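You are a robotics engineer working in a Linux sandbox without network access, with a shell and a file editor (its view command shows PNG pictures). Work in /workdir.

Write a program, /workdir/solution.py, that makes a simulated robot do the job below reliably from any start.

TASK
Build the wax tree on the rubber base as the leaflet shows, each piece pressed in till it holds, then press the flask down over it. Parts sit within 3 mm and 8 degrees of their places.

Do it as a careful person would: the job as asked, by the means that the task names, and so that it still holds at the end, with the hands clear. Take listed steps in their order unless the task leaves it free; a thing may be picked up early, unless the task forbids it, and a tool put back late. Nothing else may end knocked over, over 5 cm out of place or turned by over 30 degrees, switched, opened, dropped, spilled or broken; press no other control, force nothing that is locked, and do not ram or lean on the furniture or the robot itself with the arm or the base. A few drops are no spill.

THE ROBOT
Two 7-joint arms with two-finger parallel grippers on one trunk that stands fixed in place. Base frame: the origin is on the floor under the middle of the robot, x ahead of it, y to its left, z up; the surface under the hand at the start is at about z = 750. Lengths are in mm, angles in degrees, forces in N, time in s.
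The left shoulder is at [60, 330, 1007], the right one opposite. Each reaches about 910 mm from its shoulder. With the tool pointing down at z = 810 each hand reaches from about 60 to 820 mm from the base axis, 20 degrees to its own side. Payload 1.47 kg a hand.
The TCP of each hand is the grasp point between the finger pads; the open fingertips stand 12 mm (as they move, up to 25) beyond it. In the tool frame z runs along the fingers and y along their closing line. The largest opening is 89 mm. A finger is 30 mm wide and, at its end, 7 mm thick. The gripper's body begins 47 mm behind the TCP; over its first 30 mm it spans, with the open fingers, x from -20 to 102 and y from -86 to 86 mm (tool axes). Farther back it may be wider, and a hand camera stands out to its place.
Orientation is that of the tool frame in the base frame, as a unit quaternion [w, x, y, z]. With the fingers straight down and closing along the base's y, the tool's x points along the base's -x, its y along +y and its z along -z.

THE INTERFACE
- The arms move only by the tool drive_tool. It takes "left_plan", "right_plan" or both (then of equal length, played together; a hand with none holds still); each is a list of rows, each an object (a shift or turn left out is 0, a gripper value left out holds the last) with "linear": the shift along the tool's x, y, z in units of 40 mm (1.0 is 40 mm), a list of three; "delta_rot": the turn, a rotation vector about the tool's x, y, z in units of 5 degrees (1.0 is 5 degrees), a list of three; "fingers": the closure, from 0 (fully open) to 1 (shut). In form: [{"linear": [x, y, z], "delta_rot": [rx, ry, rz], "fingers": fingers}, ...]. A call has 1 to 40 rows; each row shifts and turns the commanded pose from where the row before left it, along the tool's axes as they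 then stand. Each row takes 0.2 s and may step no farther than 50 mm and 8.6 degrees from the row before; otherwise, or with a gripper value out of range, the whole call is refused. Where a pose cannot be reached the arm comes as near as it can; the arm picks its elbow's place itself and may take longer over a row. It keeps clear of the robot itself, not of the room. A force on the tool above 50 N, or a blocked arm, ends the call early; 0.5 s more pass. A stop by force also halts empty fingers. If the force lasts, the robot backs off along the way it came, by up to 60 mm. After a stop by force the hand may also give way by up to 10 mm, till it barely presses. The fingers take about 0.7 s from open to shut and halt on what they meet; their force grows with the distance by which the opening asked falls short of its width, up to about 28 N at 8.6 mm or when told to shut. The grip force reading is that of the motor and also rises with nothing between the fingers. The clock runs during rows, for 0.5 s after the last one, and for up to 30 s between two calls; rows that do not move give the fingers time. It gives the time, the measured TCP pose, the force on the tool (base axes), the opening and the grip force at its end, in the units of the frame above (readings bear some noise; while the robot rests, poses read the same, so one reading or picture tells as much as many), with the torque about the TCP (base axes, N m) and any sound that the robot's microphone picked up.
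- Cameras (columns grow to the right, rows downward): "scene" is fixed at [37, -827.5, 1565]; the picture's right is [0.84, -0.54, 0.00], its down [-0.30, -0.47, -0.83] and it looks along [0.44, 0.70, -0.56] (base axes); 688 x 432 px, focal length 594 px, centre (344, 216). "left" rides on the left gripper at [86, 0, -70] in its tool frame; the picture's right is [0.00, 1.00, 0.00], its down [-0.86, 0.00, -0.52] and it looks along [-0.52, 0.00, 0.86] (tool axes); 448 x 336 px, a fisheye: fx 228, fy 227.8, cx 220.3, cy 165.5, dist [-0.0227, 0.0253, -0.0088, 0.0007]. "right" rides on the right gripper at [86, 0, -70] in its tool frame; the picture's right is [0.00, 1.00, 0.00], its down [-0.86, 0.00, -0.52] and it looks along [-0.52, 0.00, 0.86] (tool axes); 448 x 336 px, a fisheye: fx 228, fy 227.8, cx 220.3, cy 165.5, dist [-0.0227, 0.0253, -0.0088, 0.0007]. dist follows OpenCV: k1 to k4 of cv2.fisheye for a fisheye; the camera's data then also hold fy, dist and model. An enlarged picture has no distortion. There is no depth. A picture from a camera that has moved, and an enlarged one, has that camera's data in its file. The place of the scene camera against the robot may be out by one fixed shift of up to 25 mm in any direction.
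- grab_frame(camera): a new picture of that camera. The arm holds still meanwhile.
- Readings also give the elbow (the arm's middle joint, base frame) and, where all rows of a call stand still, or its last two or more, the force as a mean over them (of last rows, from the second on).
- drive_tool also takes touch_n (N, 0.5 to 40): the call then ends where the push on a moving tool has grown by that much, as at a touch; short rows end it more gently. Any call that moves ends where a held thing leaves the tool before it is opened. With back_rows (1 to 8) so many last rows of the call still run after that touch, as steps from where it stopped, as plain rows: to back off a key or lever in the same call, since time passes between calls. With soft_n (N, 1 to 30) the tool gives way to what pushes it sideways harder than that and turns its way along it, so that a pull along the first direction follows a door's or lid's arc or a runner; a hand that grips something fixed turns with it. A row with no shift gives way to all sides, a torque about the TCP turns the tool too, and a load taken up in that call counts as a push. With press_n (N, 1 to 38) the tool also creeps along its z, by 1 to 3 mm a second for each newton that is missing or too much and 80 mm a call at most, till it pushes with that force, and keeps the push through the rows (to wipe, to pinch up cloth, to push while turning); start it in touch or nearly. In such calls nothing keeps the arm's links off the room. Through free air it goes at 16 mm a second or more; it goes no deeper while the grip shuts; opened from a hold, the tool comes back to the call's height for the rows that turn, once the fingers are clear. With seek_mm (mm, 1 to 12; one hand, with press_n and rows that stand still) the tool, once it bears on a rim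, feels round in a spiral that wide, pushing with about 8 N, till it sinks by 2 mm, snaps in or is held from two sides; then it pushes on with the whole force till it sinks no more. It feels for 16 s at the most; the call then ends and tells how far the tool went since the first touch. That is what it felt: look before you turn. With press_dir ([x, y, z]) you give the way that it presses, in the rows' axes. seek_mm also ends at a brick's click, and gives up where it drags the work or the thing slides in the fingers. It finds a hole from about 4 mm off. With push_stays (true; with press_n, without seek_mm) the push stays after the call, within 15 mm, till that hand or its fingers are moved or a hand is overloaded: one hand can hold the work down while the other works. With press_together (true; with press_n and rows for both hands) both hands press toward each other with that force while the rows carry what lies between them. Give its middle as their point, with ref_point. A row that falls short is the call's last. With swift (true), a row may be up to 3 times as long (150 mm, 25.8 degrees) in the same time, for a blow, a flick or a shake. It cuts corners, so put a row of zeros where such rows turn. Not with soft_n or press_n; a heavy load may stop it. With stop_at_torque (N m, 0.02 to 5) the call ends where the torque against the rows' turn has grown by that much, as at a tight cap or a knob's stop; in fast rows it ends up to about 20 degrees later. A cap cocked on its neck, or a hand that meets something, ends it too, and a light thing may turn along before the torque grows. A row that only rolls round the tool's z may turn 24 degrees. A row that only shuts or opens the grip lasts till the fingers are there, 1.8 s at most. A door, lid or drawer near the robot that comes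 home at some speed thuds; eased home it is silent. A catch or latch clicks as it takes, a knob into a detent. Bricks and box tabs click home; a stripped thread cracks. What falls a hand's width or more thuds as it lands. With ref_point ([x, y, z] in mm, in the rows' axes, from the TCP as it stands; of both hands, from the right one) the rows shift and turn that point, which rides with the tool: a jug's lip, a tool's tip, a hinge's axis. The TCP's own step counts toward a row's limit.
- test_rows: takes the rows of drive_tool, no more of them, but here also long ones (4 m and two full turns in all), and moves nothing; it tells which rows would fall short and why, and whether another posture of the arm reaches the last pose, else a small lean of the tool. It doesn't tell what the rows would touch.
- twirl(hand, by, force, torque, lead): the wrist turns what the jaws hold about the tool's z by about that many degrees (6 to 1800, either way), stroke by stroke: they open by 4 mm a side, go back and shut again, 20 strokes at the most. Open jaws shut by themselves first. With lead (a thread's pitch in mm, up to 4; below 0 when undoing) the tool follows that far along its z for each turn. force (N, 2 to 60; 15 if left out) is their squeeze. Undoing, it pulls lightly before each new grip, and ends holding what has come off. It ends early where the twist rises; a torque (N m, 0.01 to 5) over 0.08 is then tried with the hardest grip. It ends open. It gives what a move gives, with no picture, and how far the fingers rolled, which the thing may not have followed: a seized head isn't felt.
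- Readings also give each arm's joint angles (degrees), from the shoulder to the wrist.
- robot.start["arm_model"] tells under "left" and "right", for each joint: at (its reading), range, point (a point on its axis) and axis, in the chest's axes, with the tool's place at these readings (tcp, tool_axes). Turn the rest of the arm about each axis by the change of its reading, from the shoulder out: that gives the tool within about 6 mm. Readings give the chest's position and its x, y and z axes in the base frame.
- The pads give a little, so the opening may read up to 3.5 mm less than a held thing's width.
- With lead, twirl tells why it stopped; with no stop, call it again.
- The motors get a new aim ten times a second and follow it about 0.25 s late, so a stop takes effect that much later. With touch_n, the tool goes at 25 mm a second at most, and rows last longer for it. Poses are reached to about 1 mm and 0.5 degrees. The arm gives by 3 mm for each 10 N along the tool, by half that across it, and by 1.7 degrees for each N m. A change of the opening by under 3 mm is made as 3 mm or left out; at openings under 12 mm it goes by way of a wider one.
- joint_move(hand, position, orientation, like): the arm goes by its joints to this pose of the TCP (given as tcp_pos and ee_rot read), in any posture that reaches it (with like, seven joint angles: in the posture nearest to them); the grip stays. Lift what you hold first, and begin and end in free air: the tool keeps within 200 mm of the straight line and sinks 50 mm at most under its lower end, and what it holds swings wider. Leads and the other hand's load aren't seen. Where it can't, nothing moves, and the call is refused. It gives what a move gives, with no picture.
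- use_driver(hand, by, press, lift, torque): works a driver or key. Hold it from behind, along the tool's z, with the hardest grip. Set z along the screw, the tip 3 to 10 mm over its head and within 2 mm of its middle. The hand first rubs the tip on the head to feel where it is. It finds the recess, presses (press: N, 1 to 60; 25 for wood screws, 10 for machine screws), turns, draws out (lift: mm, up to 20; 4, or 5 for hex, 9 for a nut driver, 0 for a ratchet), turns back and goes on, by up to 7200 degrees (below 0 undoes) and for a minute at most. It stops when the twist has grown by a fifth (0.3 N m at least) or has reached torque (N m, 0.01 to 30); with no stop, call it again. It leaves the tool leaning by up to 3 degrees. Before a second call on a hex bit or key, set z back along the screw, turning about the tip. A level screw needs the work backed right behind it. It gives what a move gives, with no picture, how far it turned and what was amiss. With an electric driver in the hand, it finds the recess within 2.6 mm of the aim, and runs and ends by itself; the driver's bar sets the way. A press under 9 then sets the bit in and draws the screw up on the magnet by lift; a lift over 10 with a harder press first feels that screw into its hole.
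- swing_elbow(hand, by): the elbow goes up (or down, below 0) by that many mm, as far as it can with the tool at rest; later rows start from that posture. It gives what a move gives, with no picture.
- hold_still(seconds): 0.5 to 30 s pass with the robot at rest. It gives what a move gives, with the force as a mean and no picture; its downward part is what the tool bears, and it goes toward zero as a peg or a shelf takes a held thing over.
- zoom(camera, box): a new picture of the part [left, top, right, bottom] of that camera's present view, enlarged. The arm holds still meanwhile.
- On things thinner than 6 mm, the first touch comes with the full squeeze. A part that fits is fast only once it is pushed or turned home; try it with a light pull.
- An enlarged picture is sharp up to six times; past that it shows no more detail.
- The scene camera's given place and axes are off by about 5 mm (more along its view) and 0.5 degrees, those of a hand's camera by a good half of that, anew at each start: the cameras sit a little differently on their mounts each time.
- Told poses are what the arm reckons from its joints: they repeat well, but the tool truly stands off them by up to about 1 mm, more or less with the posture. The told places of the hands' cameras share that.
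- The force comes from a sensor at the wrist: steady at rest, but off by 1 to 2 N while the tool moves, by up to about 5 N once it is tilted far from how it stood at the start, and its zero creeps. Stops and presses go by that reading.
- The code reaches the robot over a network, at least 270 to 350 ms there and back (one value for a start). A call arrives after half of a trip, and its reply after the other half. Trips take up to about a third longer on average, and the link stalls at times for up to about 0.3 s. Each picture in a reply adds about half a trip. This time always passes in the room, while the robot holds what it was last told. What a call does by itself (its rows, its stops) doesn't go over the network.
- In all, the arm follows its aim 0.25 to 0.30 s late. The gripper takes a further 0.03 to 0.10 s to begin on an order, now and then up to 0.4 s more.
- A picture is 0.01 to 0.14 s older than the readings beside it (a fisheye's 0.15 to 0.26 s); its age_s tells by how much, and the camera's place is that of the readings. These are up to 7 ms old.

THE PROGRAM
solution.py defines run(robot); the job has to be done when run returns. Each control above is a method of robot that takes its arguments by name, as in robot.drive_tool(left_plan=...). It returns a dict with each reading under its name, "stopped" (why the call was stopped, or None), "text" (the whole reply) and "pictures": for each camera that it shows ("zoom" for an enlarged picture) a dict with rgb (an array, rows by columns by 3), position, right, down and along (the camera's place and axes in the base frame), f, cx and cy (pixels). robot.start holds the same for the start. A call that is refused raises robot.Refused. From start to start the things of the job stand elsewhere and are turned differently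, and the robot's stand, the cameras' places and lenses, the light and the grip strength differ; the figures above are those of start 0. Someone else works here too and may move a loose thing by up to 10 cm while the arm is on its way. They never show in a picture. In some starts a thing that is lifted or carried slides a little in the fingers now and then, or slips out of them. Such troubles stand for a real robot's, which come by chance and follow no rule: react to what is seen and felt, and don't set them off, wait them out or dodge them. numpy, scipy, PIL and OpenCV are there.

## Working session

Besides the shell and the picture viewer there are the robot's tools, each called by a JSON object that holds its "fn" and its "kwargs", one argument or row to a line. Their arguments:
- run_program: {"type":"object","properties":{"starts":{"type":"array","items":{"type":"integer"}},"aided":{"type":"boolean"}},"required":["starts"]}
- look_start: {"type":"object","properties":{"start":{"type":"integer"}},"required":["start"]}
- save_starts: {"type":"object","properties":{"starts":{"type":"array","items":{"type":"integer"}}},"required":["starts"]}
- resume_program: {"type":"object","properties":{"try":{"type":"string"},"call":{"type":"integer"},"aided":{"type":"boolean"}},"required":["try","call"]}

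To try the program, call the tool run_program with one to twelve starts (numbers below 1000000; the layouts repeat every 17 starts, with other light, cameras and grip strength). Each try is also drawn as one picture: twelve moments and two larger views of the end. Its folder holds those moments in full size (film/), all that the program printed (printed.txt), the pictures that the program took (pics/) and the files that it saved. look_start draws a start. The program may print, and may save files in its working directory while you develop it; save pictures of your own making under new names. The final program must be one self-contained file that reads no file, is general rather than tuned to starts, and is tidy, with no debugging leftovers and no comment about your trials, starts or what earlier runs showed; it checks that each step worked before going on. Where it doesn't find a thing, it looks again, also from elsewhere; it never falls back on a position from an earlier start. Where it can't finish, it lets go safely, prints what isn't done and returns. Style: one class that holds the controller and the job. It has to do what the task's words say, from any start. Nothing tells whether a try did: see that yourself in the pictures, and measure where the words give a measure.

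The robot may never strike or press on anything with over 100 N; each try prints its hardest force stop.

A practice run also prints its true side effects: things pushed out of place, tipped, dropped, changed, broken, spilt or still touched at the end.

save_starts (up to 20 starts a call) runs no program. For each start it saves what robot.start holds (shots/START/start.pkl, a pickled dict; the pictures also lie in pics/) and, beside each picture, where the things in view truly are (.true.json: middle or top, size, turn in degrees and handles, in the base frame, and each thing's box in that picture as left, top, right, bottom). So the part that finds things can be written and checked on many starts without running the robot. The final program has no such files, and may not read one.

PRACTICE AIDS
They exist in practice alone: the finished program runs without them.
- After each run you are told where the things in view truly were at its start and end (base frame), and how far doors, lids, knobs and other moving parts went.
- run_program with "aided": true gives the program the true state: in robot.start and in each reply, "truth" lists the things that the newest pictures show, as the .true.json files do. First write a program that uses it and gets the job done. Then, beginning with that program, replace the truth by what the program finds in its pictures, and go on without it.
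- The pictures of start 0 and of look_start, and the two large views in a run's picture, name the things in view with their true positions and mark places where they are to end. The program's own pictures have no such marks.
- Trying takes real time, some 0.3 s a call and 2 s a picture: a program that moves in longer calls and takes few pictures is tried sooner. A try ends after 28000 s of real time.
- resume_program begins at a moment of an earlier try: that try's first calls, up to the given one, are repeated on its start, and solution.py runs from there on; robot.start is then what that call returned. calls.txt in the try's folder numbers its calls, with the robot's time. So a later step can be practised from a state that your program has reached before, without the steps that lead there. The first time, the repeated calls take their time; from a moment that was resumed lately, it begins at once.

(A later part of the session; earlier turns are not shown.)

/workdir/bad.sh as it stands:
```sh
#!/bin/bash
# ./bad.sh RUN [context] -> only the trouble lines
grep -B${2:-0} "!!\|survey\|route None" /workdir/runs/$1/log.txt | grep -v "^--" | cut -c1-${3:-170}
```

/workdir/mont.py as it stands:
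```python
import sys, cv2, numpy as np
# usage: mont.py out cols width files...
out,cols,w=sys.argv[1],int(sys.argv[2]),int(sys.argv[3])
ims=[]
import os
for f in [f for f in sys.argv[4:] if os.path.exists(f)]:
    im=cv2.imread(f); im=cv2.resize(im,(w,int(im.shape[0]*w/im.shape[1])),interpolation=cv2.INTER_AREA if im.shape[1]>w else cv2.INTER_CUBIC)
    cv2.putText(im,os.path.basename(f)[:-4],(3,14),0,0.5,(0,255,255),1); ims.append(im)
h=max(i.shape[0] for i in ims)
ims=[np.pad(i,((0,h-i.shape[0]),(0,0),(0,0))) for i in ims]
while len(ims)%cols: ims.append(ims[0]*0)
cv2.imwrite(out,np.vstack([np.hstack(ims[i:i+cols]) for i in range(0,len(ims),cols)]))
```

```bash
cd /workdir; for s in 87 88 89 90 91 92 93 94 95 96 97 98; do echo -n "$s: snaps $(grep -c 'heard: snap' runs/061_start$s/log.txt) bad $(grep -c '!!' runs/061_start$s/log.txt) thud $(grep -c thud runs/061_start$s/log.txt) | "; tail -1 runs/061_start$s/printed.txt; echo; done; ./bad.sh 061_start88 1 170 | tail -70
```

```text
87: snaps 15 bad 6 thud 0 | The tree is built and the flask is pressed down over it.

88: snaps 13 bad 26 thud 1 | 
89: snaps 15 bad 7 thud 0 | The tree is built and the flask is pressed down over it.

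90: snaps 15 bad 11 thud 0 | The tree is built and the flask is pressed down over it.

91: snaps 15 bad 2 thud 0 | The tree is built and the flask is pressed down over it.

92: snaps 15 bad 6 thud 0 | The tree is built and the flask is pressed down over it.

93: snaps 15 bad 14 thud 0 | The tree is built and the flask is pressed down over it.

94: snaps 15 bad 11 thud 1 | The tree is built and the flask is pressed down over it.

95: snaps 15 bad 1 thud 0 | The tree is built and the flask is pressed down over it.

96: snaps 15 bad 3 thud 0 | The tree is built and the flask is pressed down over it.

97: snaps 15 bad 3 thud 0 | The tree is built and the flask is pressed down over it.

98: snaps 15 bad 7 thud 0 | The tree is built and the flask is pressed down over it.

[41 64] survey None missing 0 wall 634 front 683 (351s)
[217 452]   fit sight_up | m0.85 n1009 s844 -0.1 0.1 0.0 -0.1 -0.1 0.8 | m0.00 n119 s-60 0.0 0.0 0.0 0.0 0.0 0.0
[217 452]   GRIP !! lost m0.00 [0. 0. 0. 0. 0. 0.]
[217 452]  insert !! False l [665.  197.7 868.8] o4.8 F[-0.1 -0.2 -0.2] (25s)
[230 483]   fit sight_up | m0.87 n1003 s862 -0.0 -0.1 0.0 -0.1 -0.1 0.0 | m0.00 n117 s-58 0.0 0.0 0.0 0.0 0.0 0.0
[230 483]   GRIP !! lost m0.00 [0. 0. 0. 0. 0. 0.]
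[230 483]  insert !! False l [664.5 198.4 869.3] o4.8 F[-0.3 -0.1 -0.4] (18s)
[243 514]   fit sight_up | m0.87 n992 s852 -0.1 0.2 -0.0 -0.1 -0.1 0.1 | m0.00 n120 s-60 0.0 0.0 0.0 0.0 0.0 0.0
[243 514]   GRIP !! lost m0.00 [0. 0. 0. 0. 0. 0.]
[243 514]  insert !! False l [664.6 199.2 868.9] o4.8 F[-0.5 -0.1  0. ] (20s)
[256 544]   fit sight_up | m0.87 n981 s834 -0.0 -0.1 0.0 -0.1 -0.1 -0.0 | m0.00 n119 s-60 0.0 0.0 0.0 0.0 0.0 0.0
[256 544]   GRIP !! lost m0.00 [0. 0. 0. 0. 0. 0.]
[256 544]  insert !! False l [664.1 199.1 868.9] o4.8 F[ 0.  -0.1 -0.4] (16s)
[257 551]  lift True l [664.3 199.2 893.8] o4.8 F[-0.1  0.2 -0.6] (2s)
[257 551] move !! False l [664.3 199.2 893.8] o4.8 F[-0.1  0.2 -0.6] (111s)
[258 553]  !! REFUSED joint_move it found no way there; nothing moved
[448 950]   fit sight_up | m0.84 n1344 s1030 1.9 1.6 -0.2 -0.0 -0.1 -0.6 | m0.77 n239 s173 2.0 0.0 0.4 0.3 -0.9 -1.6
[448 950]  insert !! False r [611.2 147.2 838. ] o20.4 F[ 0.6 -0.3 -1. ] (27s)
[462 982]   fit sight_up | m0.86 n1293 s1024 0.1 -0.1 -0.2 -0.0 -0.1 0.1 | m0.77 n235 s163 0.1 -0.1 0.1 0.3 0.2 0.2
[462 982]  insert !! False r [613.3 149.3 835.6] o20.4 F[ 0.5 -0.5 -0.6] (23s)
[476 1015]   fit sight_up | m0.85 n1272 s998 0.1 0.0 -0.3 -0.0 -0.1 -0.1 | m0.80 n256 s182 1.1 0.1 0.2 -0.4 -2.7 1.5
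[476 1015]  insert !! False r [613.5 149.5 835.1] o20.4 F[ 0.1 -0.6 -0.9] (20s)
[490 1047]   fit sight_up | m0.87 n1270 s1028 0.1 -0.0 -0.2 -0.0 -0.1 0.0 | m0.81 n270 s195 -0.3 -0.0 0.3 -0.1 -0.5 1.0
[490 1047]  insert !! False r [612.9 150.3 834.1] o20.4 F[ 0.3 -0.5 -0.8] (23s)
[492 1052]  lift True r [613.4 150.2 858.7] o20.4 F[ 0.4 -0.3 -0.7] (7s)
[492 1052] move !! False r [613.4 150.2 858.7] o20.4 F[ 0.4 -0.3 -0.7] (144s)
[496 1063]   !! REFUSED joint_move it found no way there; nothing moved
[523 1121]  lift True r [ 464.9 -116.9  801.6] o20.4 F[-0.3 -0.6 -0.5] (5s)
[524 1125]   !! REFUSED joint_move it found no way there; nothing moved
[657 1384]   fit sight_up | m0.89 n353 s293 -0.0 -0.1 0.0 -0.1 0.0 0.1 | m0.88 n196 s160 -1.1 -0.2 1.0 1.1 0.3 -2.1
[657 1384]   sits !! False l [645.7 149.3 898.5] o19.9 F[-1.8  2.7 -0.9] tip[  0.8   0.3 129.1] (0s)
[657 1384]  insert !! False l [645.7 149.3 898.5] o19.9 F[-1.8  2.7 -0.9] (35s)
[731 1527]  lift True l [382.5 189.1 801. ] o19.9 F[-0.3  0.2 -0.9] (5s)
[732 1531]   !! REFUSED joint_move it found no way there; nothing moved
[873 1842]   fit sight_thing | m0.00 n286 s-143 0.0 0.0 0.0 0.0 0.0 0.0
[873 1842]  pick !! False r [ 703.7 -201.2  819.9] o27.7 F[-0.2 -0.5 -1.3] (6s)
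[873 1842] move !! False r [ 703.7 -201.2  819.9] o27.7 F[-0.2 -0.5 -1.3] (6s)
[1020 2150]  lift True l [690.5 316.9 800.3] o19.9 F[-0.6  0.2 -0.6] (2s)
[1022 2156]   !! stopped joint_move stopped (left hand): the held thing left the tool; the commanded pose is now the measured one
[1022 2156]   heard: thud  [('heard', 'thud')]
[1022 2156]  set_down !! False l [599.8 290.1 985.9] o0.0 F[-0.4 -0.4 -0.5] (3s)
[1022 2156] move !! False l [599.8 290.1 985.9] o0.0 F[-0.4 -0.4 -0.5] (15s)
[1038 2195] move True l [615.8  79.  835.4] o12.3 F[-0.9  1.5 -2.4] (8s)
[1072 2251] survey None missing 0 wall 634 front 683 (66s)
[1076 2285] locate  dome [612.8 101.1 754.3] tilt 81 s0.52 m0.67 (10s)
[1076 2285] route None dome (30s)
[1088 2352]   lower True r [600.2 108.7 788.9] o12.3 F[ 0.2 -0.6 -0.1] (2s)
[1089 2355]   !! ERROR lf.move(thing, plan)):
```

```bash
cd /workdir && awk -F'[][ ]' '$2>=1000' runs/061_start88/log.txt | cut -c1-190; tail -25 runs/061_start88/log.txt | tail -14; cat src/e5_job.py
```

```text
[1002 2113]  fit sight_thing | m0.91 n1047 s903 -0.2 -0.1 -0.0 0.1 0.0 2.1 | m1.00 n96 s96 0.2 -1.6 -0.2 1.1 0.3 1.7
[1002 2113] move True l [637.3 143.2 904.8] o13.7 F[-0.7  0.  -0.9] (18s)
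[1002 2113] === part 14 dome
[1007 2121] locate  dome [693.3 316.8 754.9] tilt 79 s0.93 m1.00 (4s)
[1007 2121] route  dome table None rough_grasps left z[ 0.  0. -1.] take[ 28  51 -36  83  34  56 119] put[  18   18    0  128    0   32 -114] (3s)
[1013 2138]   fit sight_thing | m1.00 n317 s316 0.7 -0.8 0.5 2.8 1.5 0.2
[1015 2142]   fit sight_thing | m0.99 n305 s300 -0.1 -0.1 -0.4 0.2 -0.3 -0.1
[1017 2146]    touch row 6 
[1017 2146]   lower True l [690.3 317.2 775.3] o27.2 F[-0.3  0.2  0.1] (1s)
[1018 2148]  pick True l [690.4 317.3 775.5] o19.9 F[-0.5  0.4  0.3] (10s)
[1020 2150]   fit examine | m0.97 n275 s262 -0.7 -0.0 0.5 -1.5 -2.0 0.3
[1020 2150]  lift True l [690.5 316.9 800.3] o19.9 F[-0.6  0.2 -0.6] (2s)
[1022 2156]   !! stopped joint_move stopped (left hand): the held thing left the tool; the commanded pose is now the measured one
[1022 2156]   heard: thud  [('heard', 'thud')]
[1022 2156]  set_down !! False l [599.8 290.1 985.9] o0.0 F[-0.4 -0.4 -0.5] (3s)
[1022 2156] move !! False l [599.8 290.1 985.9] o0.0 F[-0.4 -0.4 -0.5] (15s)
[1025 2162] recover None l [ 601.1  290.7 1035.2] o24.1 F[-0.6  0.4 -0.6] (2s)
[1025 2162] === part 14 dome
[1030 2168] locate  dome [600.   91.1 772. ] tilt 68 s0.71 m0.89 (4s)
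[1030 2168] route  dome drag left [39.1  8.5  0. ] (7s)
[1036 2190]   lower False l [577.1  70.8 805.8] o12.3 F[-1.   1.2 -2.5] (2s)
[1038 2195]  drag True l [615.8  79.  835.4] o12.3 F[-0.9  1.5 -2.4] (8s)
[1038 2195] move True l [615.8  79.  835.4] o12.3 F[-0.9  1.5 -2.4] (8s)
[1072 2251] survey None missing 0 wall 634 front 683 (66s)
[1072 2251] === part 14 dome
[1076 2285] locate  dome [612.8 101.1 754.3] tilt 81 s0.52 m0.67 (10s)
[1076 2285] route None dome (30s)
[1076 2285] === part 14 dome
[1080 2314] locate  dome [612.8  99.4 766.4] tilt 140 s0.90 m0.95 (9s)
[1080 2314] route  dome drag right [-86.6  50.    0. ] (12s)
[1088 2352]    touch row 29
[1088 2352]   lower True r [600.2 108.7 788.9] o12.3 F[ 0.2 -0.6 -0.1] (2s)
[1089 2355]   !! ERROR lf.move(thing, plan)):
TypeError: can't multiply sequence by non-int of type 'numpy.bool'
[1089 2355]   END
    t = time.time(); STATE.depth += 1; r = f(*a, **k); STATE.depth -= 1
                                           ~^^^^^^^^^
  File "solution.py", line 1980, in move
    return self.drag(thing, plan)
           ~~~~~~~~~^^^^^^^^^^^^^
  File "solution.py", line 2112, in g
    t = time.time(); STATE.depth += 1; r = f(*a, **k); STATE.depth -= 1
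                                           ~^^^^^^^^^
  File "solution.py", line 1850, in drag
    self.snags += [middle(thing)] * dragged
                  ~~~~~~~~~~~~~~~~^~~~~~~~~
TypeError: can't multiply sequence by non-int of type 'numpy.bool'

[1089 2355]   END

    # ------------------------------------------------------------ the job

    def still_seated(self, thing):
        """Whether a thing is in the seat where it was left; the tree is sought anew if the last look left doubt."""
        if thing.kind != 'flask':
            if min(thing.match, self.tree.match) > TREE_MATCH:
                return True
            self.search_tree(self.hands)
        for hand in self.hands:
            self.park(self.other(hand))
            if self.overlook(hand, middle(thing), aside=130) and self.sight_thing(hand, thing, 2):
                return True
        return False

    def seen_again(self, thing):
        """A thing of the same kind, freshly seen from close by where the map has this one; None if there is none."""
        kind, spot, known = thing.kind, middle(thing), self.things
        for hand in self.hands[::1 if spot[1] > -80 else -1]:
            self.park(self.other(hand))
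            if self.overlook(hand, spot, aside=130 * (kind == 'flask')):
                for size in (420,) if kind == 'flask' else (190, 420):
                    self.refresh(self.look(hand, spot, size), flask=kind == 'flask')
                    seen = [other for other in self.things if other.kind == kind and not any(other is old for old in known)]
                    if seen:
                        return min(seen, key=lambda other: np.linalg.norm(middle(other) - spot))
                break
        return None

    def locate(self, kind):
        """The handiest loose thing of that kind; None, and it is taken off the map, if it isn't where the map has it."""
        thing = min((thing for thing in self.things if thing.kind == kind),
                    key=lambda thing: (not thing.seat, self.snags_at(middle(thing)), np.linalg.norm(middle(thing)[:2] - WORK_SPOT)))
        found = (thing if self.still_seated(thing) else None) if thing.seat else self.seen_again(thing)
        if not found:
            self.things = [other for other in self.things if other is not thing]
            self.snags.append(middle(thing))
        return found

    def carry(self, hand, plan):
        """Lifts the load and brings it to a goal of the plan; tells whether it got there."""
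        for attempt in range(4):
            if not self.lift(hand):
                return False
            if self.tree.match <= TREE_MATCH and plan.aim != 'table' and not self.search_tree([self.other(hand), hand]):
                return False
            self.park(self.other(hand))
            load, goals = hand.load, self.tree.pose @ plan.places
            way = self.placing(hand, load.kind, inverse(load.sure_grip)[None], load.width, goals, self.obstacles())
            if not way and np.abs(difference(load.first_grip, load.grip)).max() > 5:
                return False
            goal, joints = (way.goal, way.putting) if way else (goals[0], plan.putting)
            if plan.aim == 'table':
                return self.set_down(hand, goal, joints)
            if self.insert(hand, plan.seat, goal, joints, tree_seen=attempt > 0):
                return True
        self.lift(hand)
        return False

    def move(self, thing, plan):
        """Carries out one move of a thing; tells whether that went as planned."""
        hand, number = plan.hand, len(self.tree.parts)
        if plan.aim == 'drag':
            return self.drag(thing, plan)
        if not self.pick(thing, plan):
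            return False
        sits_well = angle_between(thing.pose[:3, 2], Z) < 3 and not self.snags_at(middle(thing)) % 2
        in_seat = thing.seat == number and (self.snapped or sits_well)
        if not (in_seat and self.twist(hand, self.tree.pose @ plan.places[0]) or self.snapped or self.carry(hand, plan)):
            return False
        return plan.aim == 'table' or self.leave_in_seat(hand, plan)

    def leave_in_seat(self, hand, plan):
        """Lets go of the load in its seat, pressed home if that is the aim; tells whether it stays as planned."""
        kind, seat = hand.load.kind, self.seat(plan.seat)
        part = thing_at(kind, upright(hand.pose @ hand.load.grip, apply(self.tree.pose @ seat, LOOSE * Z)), 1)
        part.seat, part.parts = plan.seat, [(sunk(part.shape, DEPTHS[kind] * ('tier' not in kind)), np.eye(4))]
        if plan.aim == 'home' and kind != 'flask':
            self.press(hand, plan.seat)
        self.release(hand)
        self.things.append(part)
        for attempt in range(3 * (kind == 'flask')):
            if not self.snapped and (not attempt or self.sight_thing(hand, part, 2)):
                self.press_flask(hand, part)
        there = any(self.sight_thing(hand, part, doubt) for doubt in (1, 4))
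        if not (self.snapped and plan.aim == 'home'):
            return there and plan.aim == 'seat'
        self.things.pop()
        yaw = heading(part.pose[:3, 0]) - heading(self.tree.pose[:3, 0])
        self.tree.parts.append((part.parts[0][0], upright(turn(Z, wrapped(yaw, part.shape.period)), seat[:3, 3])))
        return True

    def start_tree(self, base):
        self.things = [thing for thing in self.things if thing is not base]
        self.tree = body([(SHAPES['base'], np.eye(4))], shift([*base.pose[:2, 3], TABLE]), 1)
        self.tree.pose, self.tree.match = self.tree.pose @ turn(Z, self.best_heading()), base.match

    def mapped(self, kind):
        return any(thing.kind == kind for thing in self.things)

    def add_part(self):
        """Puts the next part in its place; tells whether it is home.  One that is missed again and again may have fallen into the base."""
        left, kind, snags, misses, self.snapped = len(self.wanted()), self.wanted()[0], len(self.snags), 0, False
        for _ in range(ATTEMPTS):
            if len(self.snags) > snags + 1 or not self.mapped(kind):
                snags = len(self.snags)
                self.survey()
            thing = self.mapped(kind) and self.locate(kind)
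            misses += not thing
            if thing and kind == 'base':
                self.start_tree(thing)
            elif thing:
                plan = self.route(thing)
                if not (plan and self.move(thing, plan)):
                    self.snags.append(middle(thing))
                    if plan:
                        self.recover(plan.hand)
            elif misses > MISSES:
                break
            elif misses % 3 == 0 and kind not in ('base', 'flask'):
                self.tip_out()
            if len(self.wanted()) < left:
                self.things = [thing for thing in self.things if thing.kind in self.wanted()]
                return True
        return False

    def build(self):
        """Does the job as far as it can be done, and leaves the hands empty and clear."""
        self.raise_elbow(self.hands[0])
        while self.wanted() and self.add_part():
            pass
        for hand in self.hands:
            self.park(hand)
        if self.wanted():
            print('Not done; still to be put in:', ', '.join(self.wanted()))
        else:
            print('The tree is built and the flask is pressed down over it.')


def run(robot):
    WaxTreeBuilder(robot).build()
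```

```bash
cd /workdir && cat src/e4_handle.py
```

```text
    # ------------------------------------------------------------ watching the work

    def held_body(self, hand, doubt, slip=np.eye(4)):
        """The hand's load, after a slip between the pads, as a body that may have slid or swung by so much more."""
        load = hand.load
        play = np.array(PLAY['faces' if load.by_faces else 'wall' if load.kind == 'flask' else 'round'])
        return body([(sunk(load.shape, load.sunk), shift(-load.spot) @ load.sure_grip)], hand.pose @ shift(load.spot) @ slip,
                    doubt * play, hand.pose[:3, :3])

    def holds(self, hand):
        return hand.load is not None and hand.opening > hand.load.width / 2

    def foot(self, hand):
        """Where the load's lower end is, as seen from the base."""
        return (inverse(self.tree.pose) @ hand.pose @ hand.load.grip)[:3, 3]

    def note_grip(self, hand, held, views):
        """Notes the load's fitted pose, after a wider search if it fits badly; tells whether the load was found.

        One view tells distance poorly, so later fits start from what two views or a clear slide have shown.
        To the hand's own camera a ring that is held by its faces shows too little of itself, the flask's lower
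        edge blends with the base's rim close by, and a ring that has swung by a quarter turn looks nearly as before.
        """
        load, slips, doubt = hand.load, [], (4, 1.5, 4, 1.5, 4, 1.5)
        unclear = np.linalg.norm(self.foot(hand)) < 100 if load.kind == 'flask' else load.by_faces and len(views) == 1
        if unclear or not self.holds(hand):
            return self.holds(hand)
        if held.match < 0.5 and load.kind == 'flask':
            slips, doubt = [turn(Y, swing) for swing in range(-40, 41, 20)], (4, 4, 4, 8, 4, 6)
        elif held.match < 0.5 and len(views) > 1:
            slips += [shift((x, 0, z)) for x in (-7, 0, 7) for z in (-16, -8, 0, 8)]
        if held.match < 0.93 and load.kind in RINGS and not (load.by_faces or load.sunk):
            slips += [turn(Y, swing) for swing in (-90, 90, 180)]
        least = max(held.support, 0) + held.count * (0.15 if load.by_faces else 0.08)
        for guess in (self.held_body(hand, np.array(doubt), slip) for slip in slips):
            fit([guess, body(self.tree.parts, self.tree.pose, 0)], views, narrowing(8))
            if guess.support > least:
                held, least = guess, guess.support
        if held.support <= 0 or held.match < 0.3:
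            return False
        load.grip = inverse(hand.pose) @ held.pose @ held.parts[0][1]
        if len(views) > 1 or np.abs(difference(load.sure_grip, load.grip) / [2, 2, 2, 3, 3, 3]).max() > 1:
            load.sure_grip = load.grip
        return True

    def examine(self, hand):
        """Finds how the load sits between the fingers, as far as that shows; tells whether it is still there."""
        load = hand.load
        if self.holds(hand) and not load.by_faces:
            view = self.look(hand, apply(hand.pose @ load.grip, load.shape.middle), 3 * load.shape.middle[2] + 10)
            held = self.held_body(hand, 1)
            fit([held], [view], narrowing(4))
            self.note_grip(hand, held, [view])
        return self.holds(hand)

    def fit_tree(self, views, doubt, others=()):
        """Fits the tree, which may have slid by so much, along with other bodies; tells whether it is there."""
        tree = self.tree
        before = tree.pose
        tree.pose, tree.doubt = upright(before, [*before[:2, 3], TABLE]), np.array([doubt, doubt, 0.3, 0.1, 0.1, doubt])
        seated = [thing for thing in self.things if thing.seat]
        for thing in seated:
            thing.doubt = np.array([doubt, doubt, 0.5, 3, 3, 8])
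        fit([tree, *seated, *others], views, narrowing(3 * doubt))
        for thing in seated:
            thing.pose = upright(thing.pose, apply(tree.pose @ self.seat(thing.seat), LOOSE * Z))
        return tree.match > TREE_MATCH

    def sight_up(self, hand, size, doubt):
        """Fits the load and the tree in this hand's picture and the watching hand's; tells whether both are there."""
        spot, watcher = (hand.pose @ hand.load.grip)[:3, 3], self.other(hand)
        views = [self.look(hand, spot, size)]
        if watcher.station == 'watching':
            views.append(self.look(watcher, spot, size))
            views[1].doubt = 3
            fit([body(self.tree.parts, self.tree.pose, 0)], views[1:], narrowing(8))
        held = self.held_body(hand, 1.5)
        there = self.fit_tree(views, doubt, [held])
        views[-1].doubt = 0
        return there and self.note_grip(hand, held, views)

    def tree_stays(self, hand):
        """Whether the tree is still in its place, as far as the loaded hand's camera can tell."""
        view = self.look(hand, apply(self.tree.pose, 50 * Z), 200)
        showing = outlines(view, [(shape, self.tree.pose @ pose) for shape, pose in self.tree.parts])
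        return sum(len(points) for points, _ in showing) < 150 or self.fit_tree([view], 4, [self.held_body(hand, 0)])

    def search_tree(self, hands):
        """Looks from above for the tree, which may have been moved and turned; tells whether it was found."""
        before = self.tree.pose
        for hand, offset in itertools.product(hands, SURVEY_OFFSETS):
            spot = before[:3, 3] + np.multiply(offset, [1, 1, 0])
            self.park(self.other(hand))
            if not self.overlook(hand, spot):
                continue
            view = self.look(hand, spot, 420)
            screen_off(view, self.leaflet_screens())
            found = upright(before, find_base(view).pose[:3, 3])
            guesses = [body(self.tree.parts, found @ turn(Z, yaw), (3, 3, 0.3, 0.1, 0.1, 6)) for yaw in range(-180, 180, 12)]
            for guess in guesses:
                fit([guess], [view], (5, 3, 2))
            best = max(guesses, key=lambda guess: guess.match - 3e-4 * abs(difference(before, guess.pose)[5]))
            if best.match > 0.5:
                for thing in self.things:
                    thing.pose = best.pose @ inverse(before) @ thing.pose if thing.seat else thing.pose
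                self.tree.pose = best.pose
                return self.fit_tree([self.look(hand, apply(best.pose, 50 * Z), 200)], 2)
        return False

    def sight_thing(self, hand, thing, doubt):
        """Fits a thing afresh in a close picture; tells whether it still is about where it was."""
        before, view = thing.pose, self.look(hand, middle(thing), 3 * thing.shape.middle[2] + 20 + 40 * bool(thing.seat))
        if thing.seat and thing.kind != 'flask':
            return self.fit_tree([view], max(doubt, 1.7)) and thing.match > 0.4
        level = thing.kind == 'flask' and not thing.seat and abs(wrapped(angle_between(before[:3, 2], Z), 90)) < 2
        thing.doubt = doubt * np.array([1.5, 1.5, 0.4, 0.1, 0.1, 1.5] if level else [1, 1, 2, 3, 3, 3])
        fit([thing], [view], narrowing(4 * doubt))
        if not thing.seat:
            self.settle(thing, view)
        return thing.match > 0.5 and np.abs(difference(before, thing.pose)).max() < 15

    # ------------------------------------------------------------ handling

    def pick(self, thing, plan):
        """Shuts the fingers on a thing as planned; tells whether they hold it.

        A thing may lean in its seat, so after a snag there the fingers come wider apart.
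        """
        hand, grasp = plan.hand, plan.grasp
        self.park(self.other(hand))
        if not self.cruise(hand, grasp.tool @ shift(-45 * Z), plan.taking):
            return False
        self.set_opening(hand, grasp.opening + 4.5 * bool(thing.seat and self.snags_at(middle(thing)) % 2))
        if not self.come_down(hand, grasp.tool @ shift(-45 * Z)):
            return False
        for back, doubt in ((15, 2), (2 * grasp.rests, 0.7)):
            if not self.sight_thing(hand, thing, doubt):
                return False
            grasp = min(plan.choose(thing), key=lambda other: np.abs(difference(grasp.tool, other.tool)).sum())
            touched = not self.glide(hand, grasp.tool @ shift(-back * Z), step=4, touch_n=TOUCH)
            if apply(inverse(grasp.tool), hand.pose[:3, 3])[2] < -back - (2 if touched else 5):
                self.glide(hand, hand.pose @ shift(-30 * Z), step=8)
                return False
        if grasp.rests:
            self.lower(hand, 6, step=0.5)
        spot = apply(inverse(hand.pose), grasp.spot) * [1, 0, 1]
        grip = shift(spot - apply(inverse(grasp.tool), grasp.spot)) @ inverse(grasp.tool) @ thing.pose
        self.set_opening(hand, 0)
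        hand.load = Record(kind=thing.kind, shape=thing.shape, width=grasp.width, by_faces=thing.kind in RINGS and grasp.width < 15,
                           spot=spot, grip=grip, first_grip=grip, sure_grip=grip, source=thing.pose, sunk=0)
        self.things = [other for other in self.things if other is not thing]
        return self.holds(hand)

    def lift(self, hand):
        """Lifts the load clear and sees how it sits; tells whether it came along."""
        load = hand.load
        load.sunk, foot = 0, self.foot(hand)
        rise = max(25, TREE_HEIGHT - foot[2]) if load.kind == 'flask' and np.hypot(*foot[:2]) < FLASK_RADIUS else 25
        return self.holds(hand) and self.glide(hand, shift(rise * Z) @ hand.pose, step=5) and self.examine(hand)

    def twist(self, hand, goal):
        """Turns a load that stands in its seat to the goal's yaw; tells whether there was room for that."""
        now = hand.pose @ hand.load.grip
        axis, yaw = shift(now[:3, 3]), wrapped(heading(goal[:3, 0]) - heading(now[:3, 0]))
        tools = np.array([axis @ turn(Z, part) @ inverse(axis) @ hand.pose for part in np.linspace(0, yaw, int(abs(yaw) / 6.5) + 2)[1:]])
        joints, reached = solve_arm(hand.arm, tools, [hand.joints] * len(tools))
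        return (reached.all() and ease(hand.arm, joints, self.wall).min() > 0
                and self.room(tools, hand.opening, self.obstacles()).min() > 0 and self.glide(hand, *tools))

    def insert(self, hand, number, goal, joints, tree_seen):
        """Brings the load into a seat, as far as the goal or as it goes without force; tells whether it is in."""
        load, place = hand.load, inverse(self.tree.pose) @ goal
        depth = self.seat(number)[2, 3] + DEPTHS[load.kind] - place[2, 3]

        def over(height):
            return shift((depth + height) * Z) @ self.tree.pose @ place @ inverse(load.grip)

        def fits():
            return (np.linalg.norm(difference(hand.pose, over(0))[3:]) < 12
                    and self.room(over(-6)[None], release_opening(load.width), self.obstacles())[0] > -3)

        size, heights = (170, [155, 100, 45, 6]) if load.kind == 'flask' else (80, [20, 6])
        heights += [HOVER] * 4
        if not (self.cruise(hand, over(heights[0]), joints) and (tree_seen or self.tree_stays(hand))
                and self.come_down(hand, over(heights[0]))):
            return False
        if load.kind != 'flask':
            self.watch(hand, over(HOVER))
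        for above, below in zip(heights, heights[1:]):
            if not (self.sight_up(hand, size + 2 * min(above, 35), 2 if above > 6 else 1) and fits()):
                return False
            miss = difference(hand.pose @ load.grip, over(above) @ load.grip)
            if not self.glide(hand, over(above), over(below), step=5, touch_n=TOUCH):
                return False
            if above == HOVER and np.abs(miss[:2]).max() < 0.5 and abs(miss[2]) < 1.5:
                break
        self.lower(hand, HOVER + depth, force=SEATING)
        load.sunk = (over(0) - hand.pose)[2, 3] * ('tier' not in load.kind)
        return self.snapped or self.sight_up(hand, size + 10, 1.7) and self.sits(hand, number)

    def sits(self, hand, number):
        """Whether the load's lower end is in the seat of that number; the more off its middle it seems, the deeper it has to be."""
        offset = self.foot(hand) - self.seat(number)[:3, 3]
        aside = max(np.hypot(*offset[:2]), 1.5)
        return aside < 3 and -3 < offset[2] < DEPTHS[hand.load.kind] - aside

    def press(self, hand, number):
        """Pushes a part down till it snaps into the seat of that number, unless it gives way.

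        A part snaps only when it is in line with its seat; a cup bends outward under the push, so a ring is leaned along with it.
        """
        kind, place, first = BUILD_ORDER[number], self.seat(number), hand.pose
        on_arm, foot = np.hypot(*place[:2, 3]) > 1, self.tree.pose @ place @ turn(Z, heading(place[:3, 3]))
        rows = rows_through([first, foot @ turn(Y, BEND * on_arm) @ inverse(foot) @ first], 1) + [{}] * 8
        for force in PRESSES[kind] * np.array([1, HARDER]):
            if (self.snapped or hand.pose[2, 3] < first[2, 3] - DEPTHS[kind] - 3
                    or self.drive(hand, rows, press_n=float(force), press_dir=(-hand.pose[2, :3]).tolist())['stopped']):
                break

    def press_flask(self, hand, flask):
        """Presses the flask home with the fingers' ridges on its rim; their tips, inside its mouth, keep them from sliding off."""
        mouth = np.r_[apply(flask.pose, FLASK_LENGTH * Z)[:2], TABLE + self.seat(-1)[2, 3] + LOOSE + FLASK_LENGTH]
        outward, on_rim = shift(mouth) @ turn(Z, heading(mouth - hand.arm.points[0])), shift((RIDGE - fingertip(SPREAD)) * Z)
        choices = np.array(list(itertools.product((0, 6, 12, 18, 24), range(0, 360, 15))))
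        tools = np.array([outward @ turn(Y, -lean) @ turn(Z, yaw) @ turn(X, 180) @ on_rim for lean, yaw in choices])
        joints, comfort = self.working_postures(hand, tools)
        room = self.room(shift(25 * Z) @ tools, SPREAD, self.obstacles(without=flask))
        best = np.argmax(np.minimum(comfort, room) - 0.1 * np.abs(wrapped(choices, 180)).sum(axis=1))
        above = shift(40 * Z) @ tools[best]
        if comfort[best] < 0 or not self.travel(hand, above, joints[best]):
            return
        self.set_opening(hand, DIPPING)
        if self.glide(hand, shift(2.5 * Z) @ tools[best], step=3, touch_n=TOUCH):
            self.set_opening(hand, SPREAD)
            self.press(hand, -1)
            self.glide(hand, shift(9 * Z) @ hand.pose, step=3)
            self.set_opening(hand, DIPPING)
        any(self.glide(hand, above, step=8) for _ in range(2))

    def release(self, hand):
        """Opens the fingers a little and draws them back."""
        self.set_opening(hand, release_opening(hand.load.width))
        hand.load = None
        self.glide(hand, hand.pose @ shift(-30 * Z), step=8)

    def drag(self, thing, plan):
        """Sweeps the fingers along the table, through or against a thing; tells whether they went the whole way.

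        The spot counts as a snag even then, so that a sweep that has moved nothing isn't simply repeated.
        """
        hand = plan.hand
        self.park(self.other(hand))
        if not self.cruise(hand, plan.tool, plan.taking):
            return False
        self.set_opening(hand, LEAST_OPENING)
        if not self.come_down(hand, shift(25 * Z) @ plan.tool):
            return False
        self.lower(hand, 25 + plan.sinking, step=1)
        dragged = hand.pose[2, 3] < plan.tool[2, 3] + 1.5 and self.glide(hand, shift(plan.way) @ hand.pose, step=5, touch_n=BUMP)
        self.glide(hand, shift(30 * Z) @ hand.pose, step=5)
        self.snags += [middle(thing)] * dragged
        thing.pose = shift((hand.pose - plan.tool)[:3, 3] * [1, 1, 0] * (not stands(thing))) @ thing.pose
        return dragged

    def tip_out(self):
        """Lifts the base with the tree, tips out what has fallen into it, and puts it back."""
        plan = self.search_tree(self.hands) and self.plan_tipping()
        if not plan:
            return
        hand, (rim, *way) = plan.hand, plan.way
        over = shift(15 * Z) @ rim
        self.park(self.other(hand))
        if not self.cruise(hand, over @ shift(-60 * Z), plan.taking):
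            return
        self.set_opening(hand, RIM_OPENING)
        if self.come_down(hand, over @ shift(-60 * Z)) and self.glide(hand, over, shift(2 * Z) @ rim, rim, step=3, touch_n=TOUCH):
            self.set_opening(hand, 0)
            if hand.opening > EMPTY and self.glide(hand, over, step=3):
                passed = list(itertools.takewhile(lambda pose: self.glide(hand, pose, step=15), way))
                self.glide(hand, *passed[::-1], over, step=15, touch_n=BUMP)
                self.lower(hand, 20)
            self.set_opening(hand, RIM_OPENING)
        self.glide(hand, shift(15 * Z) @ hand.pose, shift(15 * Z) @ hand.pose @ shift(-60 * Z), step=5)
        self.search_tree(self.hands)

    def set_down(self, hand, goal, joints):
        """Puts the load on the table; tells whether it got there."""
        load = hand.load

        def over(height):
            tool = goal @ inverse(load.grip)
            return shift((TABLE + height - self.extremes(hand, tool)[:, 2].min()) * Z) @ tool

        if not self.travel(hand, over(25), joints):
            return False
        if (self.examine(hand) and np.linalg.norm(difference(hand.pose, over(25))[3:]) < (45 if load.kind == 'flask' else 20)
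                and self.room(over(25)[None], hand.opening, self.obstacles())[0] > 0):
            self.glide(hand, over(25), over(8), step=5, touch_n=TOUCH)
        self.lower(hand, 35)
        self.things.append(thing_at(load.kind, hand.pose @ load.grip, 1))
        self.release(hand)
        return True

    def put_aside(self, hand):
        """Puts the load on a clear spot of the table, or else back where it came from; tells whether it could."""
        load = hand.load
        self.park(self.other(hand))
        goals = self.free_places(thing_at(load.kind, load.source, 1))
        for grip in (load.grip, load.first_grip):
            way = self.placing(hand, load.kind, inverse(grip)[None], load.width, goals, self.obstacles())
            if way and self.set_down(hand, way.goal @ inverse(grip) @ load.grip, way.putting):
                return True
        return self.set_down(hand, load.source @ inverse(load.first_grip) @ load.grip, None)

    def recover(self, hand):
        """Frees the hand after a move that failed.  A load that is poorly held is eased up, and carried only to get it off the tree."""
        load, firm = hand.load, self.holds(hand)
        if not load:
            return
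        if not firm:
            self.glide(hand, shift(20 * Z) @ hand.pose, step=2)
        if hand.opening > EMPTY:
            if (firm or np.hypot(*self.foot(hand)[:2]) < FLASK_RADIUS + 20) and self.put_aside(hand):
                return
            any(self.lower(hand, 30) for _ in range(15))
        self.things.append(thing_at(load.kind, laid(load.kind, hand.pose[:3, 3], 0, 90), 1))
        self.release(hand)
```

```bash
cd /workdir && cat zp.py; awk '$1>=1020' runs/061_start88/log2.txt | grep -v drive_tool | cut -c1-60 | tr '\n' ';' | cut -c1-1500; python3 mont.py v/m.jpg 3 480 $(python3 zp.py 061_start88 1030 1076 1080)
```

```text
import sys,glob,re
def zp(run,calls):
    z=[int(l.split()[0]) for l in open(f'runs/{run}/calls.txt') if l.split()[-1]=='zoom']
    p=sorted(int(f.split('/')[-1].split('_')[0]) for f in glob.glob(f'runs/{run}/pics/*_zoom.png'))
    z=z[-len(p):]
    return [p[z.index(int(c))] for c in calls]
if __name__=='__main__':
    print(' '.join('runs/%s/pics/%03d_zoom.png'%(sys.argv[1],n) for n in zp(sys.argv[1],sys.argv[2:])))
guess m0.04 s-24 [ 0.5 -0.  -0.5  0.   2.6 -0. ];guess m0.26 s-9 [ 3.9  0.   1.8 -1.1  8.7 -0. ];guess m0.50 s66 [ 7.4 -0.  -0.  -0.2 -0.7 -0. ];guess m0.14 s-52 [ 2.3 -0.  -1.8 -0.3 -4.9  0. ];guess m0.24 s-10 [ 2.8  0.   3.  -1.1  8.5 -0. ];guess m0.54 s30 [ 2.4  0.   5.5 -0.4 -5.8 -0. ];guess m0.49 s65 [ 0.5 -0.  -0.  -0.3 -1.1 -0. ];guess m0.47 s61 [ 0.6  0.  -7.9 -1.6 -0.5 -0. ];guess m0.35 s2 [ 4.1  0.   2.7 -0.6 -6.8 -0. ];guess m0.29 s-4 [ 0.3 -0.  -0.6 -0.5 -6.2 -0. ];guess m0.49 s66 [-6.4 -0.  -0.1 -0.2 -1.2 -0. ];guess m0.38 s8 [-4.  -0.  -6.   0.8 -9.5  0.1];guess m0.40 s6 [ 5.4  0.   4.  -1.6 15.7 -0.1];guess m0.31 s-2 [ 3.9  0.   2.8 -1.1  8.8  0. ];guess m0.42 s59 [ 7.  -0.   0.  -0.3 -0.4 -0. ];guess m0.14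 s-58 [ 1.  -0.  -0.5 -0.2 -6.3 -0. ];guess m0.40 s5 [ 9.9  0.   3.7 -0.4 -7.9 -0. ];guess m0.47 s20 [ 2.4 -0.   5.1  0.2 -6.3 -0. ];guess m0.41 s58 [ 0.  -0.   0.  -0.3 -0.6 -0. ];guess m0.52 s70 [ 0.1  0.  -7.8 -1.9  0.4 -0. ];guess m0.40 s5 [ 3.7 -0.   2.8 -0.8 -8.6 -0. ];guess m0.41 s6 [ 2.7  0.  -3.9 -0.5 -8.   0. ];guess m0.51 s67 [-6.9  0.   0.2 -1.8  0.3 -0. ];guess m0.34 s2 [-4.1  0.  -5.6 -0.8 -8.4  0. ];guess m0.10 s-16 [ 3.2 -0.   5.2  1.   9.   0.1];guess m0.23 s-12 [ 3.2  0.   0.7 -0.2 10.3  0. ];guess m0.39 s61 [ 7.  -0.  -0.   1.7 -0.6 -0. ];guess m0.12 s-62 [ 1.5 -0.  -1.5  1.5 -6.   0. ];guess m0.26 s-8 [ 2.3  0.   2.6 -0.2  8.9 -0.1];guess m0.44 s16 [ 2.2 -0.   5.1  1.7 -6.   0. ];guess m0.38 s60 [ 0.  -0.  -0.1  2.  -1.  -0. ];guess m0.50 
```

```bash
cd /workdir && cat src/e3_plan.py
```

```text
    # ------------------------------------------------------------ planning

    def plan(self, thing, goals, choose=grasps):
        """The best hand and grasp to take a thing from where it lies to one of the goal poses; None if there is none."""
        ways = choose(thing)
        if not (ways and len(goals)):
            return None
        tools = np.array([way.tool for way in ways])
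        others, own = self.obstacles(without=thing), apply(thing.pose, thing.shape.skin)
        stages = [shift(rise * Z) @ tools @ shift(-back * Z) for back, rise in ((0, 0), (15, 0), (35, 0), (45, 40))]
        room = self.swept_room(stages, ways[0].opening, np.vstack([others, own]))
        usable = np.flatnonzero((room > LEAST_ROOM) & (clearance(tools, ways[0].width + 2, own) > 0))
        options, snags = [], self.snags_at(middle(thing))
        for hand in self.hands if len(usable) else []:
            taking, comfort = self.working_postures(hand, tools[usable])
            merit = np.array([ways[index].merit for index in usable]) + room_merit(room[usable])
            merit += self.random.uniform(0, min(1.5 * snags, 4), len(merit))
            option = self.placing(hand, thing.kind, inverse(thing.pose) @ tools[usable], ways[0].width, goals, others, merit, comfort)
            if option:
                options.append(Record(**vars(option), grasp=ways[usable[option.index]], choose=choose, taking=taking[option.index]))
        return max(options, key=lambda option: option.merit + 1.5 * option.hand.side + self.random.uniform(0, 4 * snags), default=None)

    def snags_at(self, spot):
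        """How often something has failed at a spot; the more often, the more the next plan is left to chance."""
        return sum(np.linalg.norm(spot - other) < 25 for other in self.snags)

    def placing(self, hand, kind, holds, width, goals, points, merit=(0,), comfort=(90,)):
        """The best of the ways to bring a part, with the tool at one of these holds on it, to one of the goals."""
        hold, goal = (index.ravel() for index in np.indices((len(holds), len(goals))))
        places = goals[goal] @ holds[hold]
        fitting = (places[:, 2, 2] < 0.05) & (places[:, 2, 0] > -0.55) & (np.take(comfort, hold) >= LEAST_EASE)
        hold, goal, places = hold[fitting], goal[fitting], places[fitting]
        if not len(places):
            return None
        room = self.swept_room([places, shift(12 * Z) @ places, places @ shift(-15 * Z)], release_opening(width), points)
        merit = np.take(merit, hold) + room_merit(room)
        ranked = np.flatnonzero(room > LEAST_ROOM)
        ranked = ranked[np.argsort(-merit[ranked], kind='stable')]
        for batch in (ranked[first:first + 120] for first in range(0, len(ranked), 120)):
            joints, easy = self.working_postures(hand, places[batch], 170 if kind == 'flask' else 70)
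            easy = np.minimum(easy, np.take(comfort, hold[batch]))
            total = np.where(easy >= LEAST_EASE, merit[batch] + 0.3 * np.minimum(easy, 15), -np.inf)
            if np.isfinite(total.max()):
                best = batch[total.argmax()]
                return Record(hand=hand, index=hold[best], goal=goals[goal[best]], putting=joints[total.argmax()], merit=total.max())
        return None

    def swept_room(self, stages, opening, points):
        """The least room that each tool pose has over the stages of its way."""
        least = np.full(len(stages[0]), np.inf)
        for tools in stages:
            free = least > 0
            if free.any():
                least[free] = np.minimum(least[free], self.room(tools[free], opening, points))
        return least

    def working_postures(self, hand, tools, rise=70):
        """Postures for these poses, and their ease there and a little higher up; less if the wrist flips on the way down."""
        joints, comfort = postures(hand.arm, tools, self.wall)
        higher, reached = solve_arm(hand.arm, shift(rise * Z) @ tools, joints, 12)
        highest, in_reach = solve_arm(hand.arm, shift(190 * Z) @ tools, higher, 12)
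        flip = np.abs(highest - joints)[:, 4] * in_reach
        return joints, np.min([comfort, np.where(reached, ease(hand.arm, higher, self.wall), -1000), 35 - flip / 2], axis=0)

    def ease_of_taking(self, tools, opening, points):
        """For each tool pose how easily one of the hands gets there; the one farther from the tree is only a makeshift."""
        near = min(self.hands, key=lambda hand: np.linalg.norm(hand.arm.points[0] - self.tree.pose[:3, 3]))
        comfort = np.maximum(self.working_postures(near, tools)[1], np.minimum(self.working_postures(self.other(near), tools)[1], 5))
        return np.minimum(comfort, 10 * self.room(tools, opening, points))

    def ease_from_above(self, spot, yaws):
        """For each yaw how easily a hand comes down on a spot with its fingers closing along that yaw."""
        pitches = np.array([0, 15, 30] * 2)
        tools = np.array([shift(spot) @ turn(Z, yaw + side) @ turn(Y, pitch) @ turn(Y, 180)
                          for yaw in yaws for side, pitch in zip([90] * 3 + [-90] * 3, pitches)])
        comfort = np.max([self.working_postures(hand, tools)[1] + 2 * hand.side for hand in self.hands], axis=0)
        comfort = np.minimum(comfort, self.room(tools, 20, np.zeros((1, 3)), 30))
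        return (np.minimum(comfort, 15).reshape(len(yaws), -1) - 0.1 * pitches).max(axis=1)

    def best_heading(self):
        """The heading of the tree that is nearest to the leaflet's and has all its cups within easy reach."""
        yaws = np.arange(-90, 90, 10)
        comfort = np.min([self.ease_from_above(apply(self.tree.pose, cup + 135 * Z), yaws) for cup in CUPS], axis=0)
        return yaws[np.argmax(comfort - 0.03 * np.abs(yaws))]

    def seat(self, number):
        """The pose, on the base, of the part of that number."""
        bearer, place = SEATS[number]
        return self.tree.parts[bearer][1] @ shift(place)

    def seats(self, number, period):
        """The poses of a part in the seat of that number, turned by each multiple of the period."""
        return np.array([self.tree.pose @ self.seat(number) @ turn(Z, yaw) for yaw in range(0, 360, period)])

    def rests(self, kind, number, least_room):
        """The poses in which a part may be left loosely in a seat, to be taken again from above with that much room."""
        goals = shift((8 if kind == 'stem' else 2.2) * Z) @ self.seats(number, 15)
        if kind not in RINGS:
            return goals
        ways = top_grasps(thing_at(kind, shift(LOOSE * Z), 0), *FACES[kind], (90,), (0,), (0, -4, 4, -8, 8))
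        tools, points = (self.seats(number, 15)[:, None] @ np.array([way.tool for way in ways])).reshape(-1, 4, 4), self.obstacles()
        taking, leaving = (self.room(tools, opening, points).reshape(len(goals), -1)
                           for opening in (ways[0].opening, release_opening(ways[0].width)))
        home = np.where(goals[:, :3, 0] @ goals[0, :3, 0] > 0, 0, len(goals) // 2)
        comfort = self.ease_from_above(goals[0, :3, 3] + 45 * Z, [heading(goal[:3, 0]) for goal in goals])
        return goals[(comfort >= min(comfort.max() - 2, 8)) & np.any((taking > least_room) & (leaving[home] > min(least_room, 1)), axis=1)]

    def routes(self, thing):
        """The moves that bring a thing on, the best first: their aim, seat, grasps and goal poses."""
        kind, number = thing.kind, len(self.tree.parts)
        if stands(thing):
            homes = self.seats(number, max(thing.shape.period, 15))
            if thing.seat == number:
                yield 'home', number, grasps, homes[[np.argmax(homes[:, :3, 0] @ thing.pose[:3, 0])]]
            yield 'home', number, grasps, homes
        if thing.seat:
            return
        if self.snags_at(middle(thing)) % 3 == 2 and not stands(thing):
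            yield 'table', None, rough_grasps, self.free_places(thing)
        spares = [later for later in range(len(SEATS) - 1, number, -1) if SEATS[later][0] == SEATS[number][0] and kind in RINGS]
        seats = [number] * (kind != 'flask') + [later for later in spares if BUILD_ORDER[later] in RINGS]
        for least_room, seat in itertools.product((1.6, LEAST_ROOM) if kind in RINGS else (0,), seats):
            for choose in [grasps] + [rough_grasps] * bool(stands(thing)):
                yield 'seat', seat, choose, self.rests(kind, seat, least_room)
        if not (kind in RINGS and stands(thing)):
            for choose in (grasps, rough_grasps, end_grasps, corner_grasps):
                yield 'table', None, choose, self.free_places(thing)

    def route(self, thing):
        """The plan for a thing's next move; None if it has none.  A ring or the stem may first have to be laid flat or drawn out."""
        ring, snags, sweep = thing.kind in RINGS, self.snags_at(middle(thing)), None
        fallen = not (thing.seat or stands(thing) and self.on_board(thing)) if ring else thing.kind == 'stem' and not stands(thing)
        if fallen and ring and on_edge(thing):
            sweep = self.plan_topple(thing) if snags % 2 == stands(thing) else None
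        elif fallen and ring and snags % 3 == 2:
            sweep = self.plan_drag(thing)
        if sweep:
            return sweep
        for aim, seat, choose, goals in self.routes(thing):
            plan = self.plan(thing, goals, choose)
            if plan:
                return Record(**vars(plan), aim=aim, seat=seat, places=inverse(self.tree.pose) @ np.array([plan.goal, *goals]))
        if fallen:
            return self.plan_topple(thing) if ring and on_edge(thing) else self.plan_drag(thing)
        return None

    def plan_sweep(self, thing, tools, way, sinking):
        """The best hand and pose to take the fingers along a way, after sinking by so much; None if there is none."""
        stages = [shift(part * way + rise * Z) @ tools for part in np.linspace(0, 1, 5) for rise in (0, 30, 60)]
        room = self.swept_room(stages, LEAST_OPENING, self.obstacles(without=thing))
        tools, room, options = tools[room > 0], room[room > 0], []
        for hand in self.hands if len(tools) else []:
            joints, comfort = self.working_postures(hand, tools)
            comfort = np.minimum(comfort, self.working_postures(hand, shift(way) @ tools)[1])
            merit = room_merit(room) + 0.3 * np.minimum(comfort, 15) + self.random.uniform(0, self.snags_at(middle(thing)), len(tools))
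            options += [Record(aim='drag', hand=hand, tool=tools[index], way=way, sinking=sinking, taking=joints[index], merit=merit[index])
                        for index in np.flatnonzero(comfort >= LEAST_EASE)]
        return max(options, key=lambda option: option.merit, default=None)

    def plan_topple(self, ring):
        """A sweep that lays flat a ring that stands on its edge; None if there is none."""
        way = 40 * unit(ring.pose[:3, 0] * [1, 1, 0])
        for tools in (pushers(ring), shift(3 * Z) @ hooks(ring, way)):
            plans = [self.plan_sweep(ring, shift(-side * way / 2) @ tools, side * way, 0) for side in (1, -1)]
            if any(plans):
                return max(filter(None, plans), key=lambda plan: plan.merit)
        return None

    def plan_drag(self, thing):
        """A sweep that drags a lying ring, or rolls the stem, to where there is more room; None if there is none."""
        points = self.obstacles(without=thing)
        yaws = heading(thing.pose[:3, 2]) + np.array([90, -90]) if thing.kind == 'stem' else range(0, 360, 15)
        ways = np.array([apply(turn(Z, yaw), length * X) for yaw in yaws for length in (40, 70, 100, 140, 180)])
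        paths = apply(thing.pose, RING_CENTRE * Z) + ways[:, None] * np.linspace(0, 1, 25)[:, None]
        gaps = self.gaps(paths, points)
        clear = (gaps.min(axis=1) > min(gaps[0, 0] - 1, 20)) & (paths[:, -1, 0] > min(self.near_edge(), paths[0, 0, 0]))
        ways, ends = ways[clear], paths[clear, -1]
        merit = [np.mean(self.ease_of_taking(shift(end + 20 * Z) @ DOWNWARD, 28, points) > LEAST_EASE)
                 - np.linalg.norm(end[:2] - WORK_SPOT) / 500 - np.linalg.norm(way) / 1000 for way, end in zip(ways, ends)]
        merit = merit + self.random.uniform(0, 0.1 * self.snags_at(middle(thing)), len(ways))
        plans = (self.plan_sweep(thing, hooks(thing, way), way, HOOKING.get(thing.kind, 10)) for way in ways[np.argsort(-merit)])
        return max(itertools.islice(filter(None, plans), 5), key=lambda plan: plan.merit, default=None)

    def plan_tipping(self):
        """The best hand and way to lift the base by its rim and turn it over above a clear spot; None if there is none."""
        tools, points, options = rim_grasps(self.tree.pose), self.obstacles(), []
        room = np.minimum(self.room(tools, RIM_OPENING, points), self.room(shift(15 * Z) @ tools @ shift(-60 * Z), RIM_OPENING, points))
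        tools, room = tools[room > -3], room[room > -3]
        height = max(75 + max(pose[2, 3] + 2 * shape.middle[2] for shape, pose in self.tree.parts), 145)
        spots = np.unique(self.free_places(thing_at('base', self.tree.pose, 1))[:, :3, 3], axis=0)
        for hand, spot in itertools.product(self.hands if len(tools) else [], spots + height * Z):
            joints, comfort = self.working_postures(hand, tools)
            highs = np.array([frame(tool[:3, :3], spot) for tool in tools]) @ turn(Y, 14)
            there, reached = solve_arm(hand.arm, highs, joints)
            rolls, sense = -180 * np.sign(there[:, 6]), np.sign(hand.arm.axes[6] @ hand.arm.tool[:3, 2])
            comfort = np.min([comfort, *(ease(hand.arm, there + part * np.outer(rolls, np.eye(7)[6]), self.wall) for part in (0, 1)),
                              self.room(highs, RIM_OPENING, points, 30) - 15, 45 - np.abs(there - joints).max(axis=1) / 2], axis=0)
            merit = 2 * np.minimum(room, 2) + 0.2 * np.minimum(comfort, 15) + self.random.uniform(0, 3, len(tools))
            options += [Record(hand=hand, taking=joints[index], merit=merit[index],
                               way=[tools[index], shift((height - 25) * Z) @ tools[index],
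                                    *(highs[index] @ turn(Z, part * sense * rolls[index]) for part in (0, 0.5, 1))])
                        for index in np.flatnonzero(reached & (comfort >= LEAST_EASE))]
        return max(options, key=lambda option: option.merit, default=None)

    def near_edge(self):
        """The least x at which the table is sure to bear a thing."""
        return max(MAP[board_cells(self.wood)][:, 0].min(initial=520) + 30, 380)

    def gaps(self, spots, points):
        """How far spots on the table are from the points and from the leaflet's foot."""
        if self.leaflet is not None:
            points = np.vstack([points, apply(self.leaflet, np.linspace(-Y, Y, 200) * LEAFLET_WIDTH / 2)])
        return cKDTree(points[:, :2]).query(spots[..., :2])[0]

    def free_places(self, thing):
        """Poses of a thing as it lies, or of the flask on end, on clear spots of the table where it is easy to take."""
        points = self.obstacles(without=thing)
        spots = np.array([(x, y, TABLE) for x in np.arange(self.near_edge(), min(660, self.front), 20) for y in range(-200, 330, 20)])
        merit = np.minimum(self.gaps(spots, points), 85) - 0.05 * np.linalg.norm(spots[:, :2] - WORK_SPOT, axis=1)
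        merit[np.linalg.norm((spots - middle(thing))[:, :2], axis=1) < 30] -= 25
        poses = FLASK_ENDS if thing.kind == 'flask' else [shift([*-middle(thing)[:2], -lowest(thing)]) @ thing.pose]
        goals = []
        for _ in range(3):
            spot = spots[merit.argmax()]
            merit[np.linalg.norm(spots - spot, axis=1) < 70] = -np.inf
            goals += [shift(spot) @ turn(Z, yaw) @ pose for yaw in range(0, 360, 30) for pose in poses]
        goals = np.array(goals)
        if thing.kind == 'flask' or stands(thing):
            return goals
        grasp = max(grasps(thing), key=lambda grasp: grasp.merit - 5 * grasp.tool[2, 0])
        comfort = self.ease_of_taking(goals @ inverse(thing.pose) @ grasp.tool, grasp.opening, points)
        return goals[comfort >= min(comfort.max(), 10)]
```

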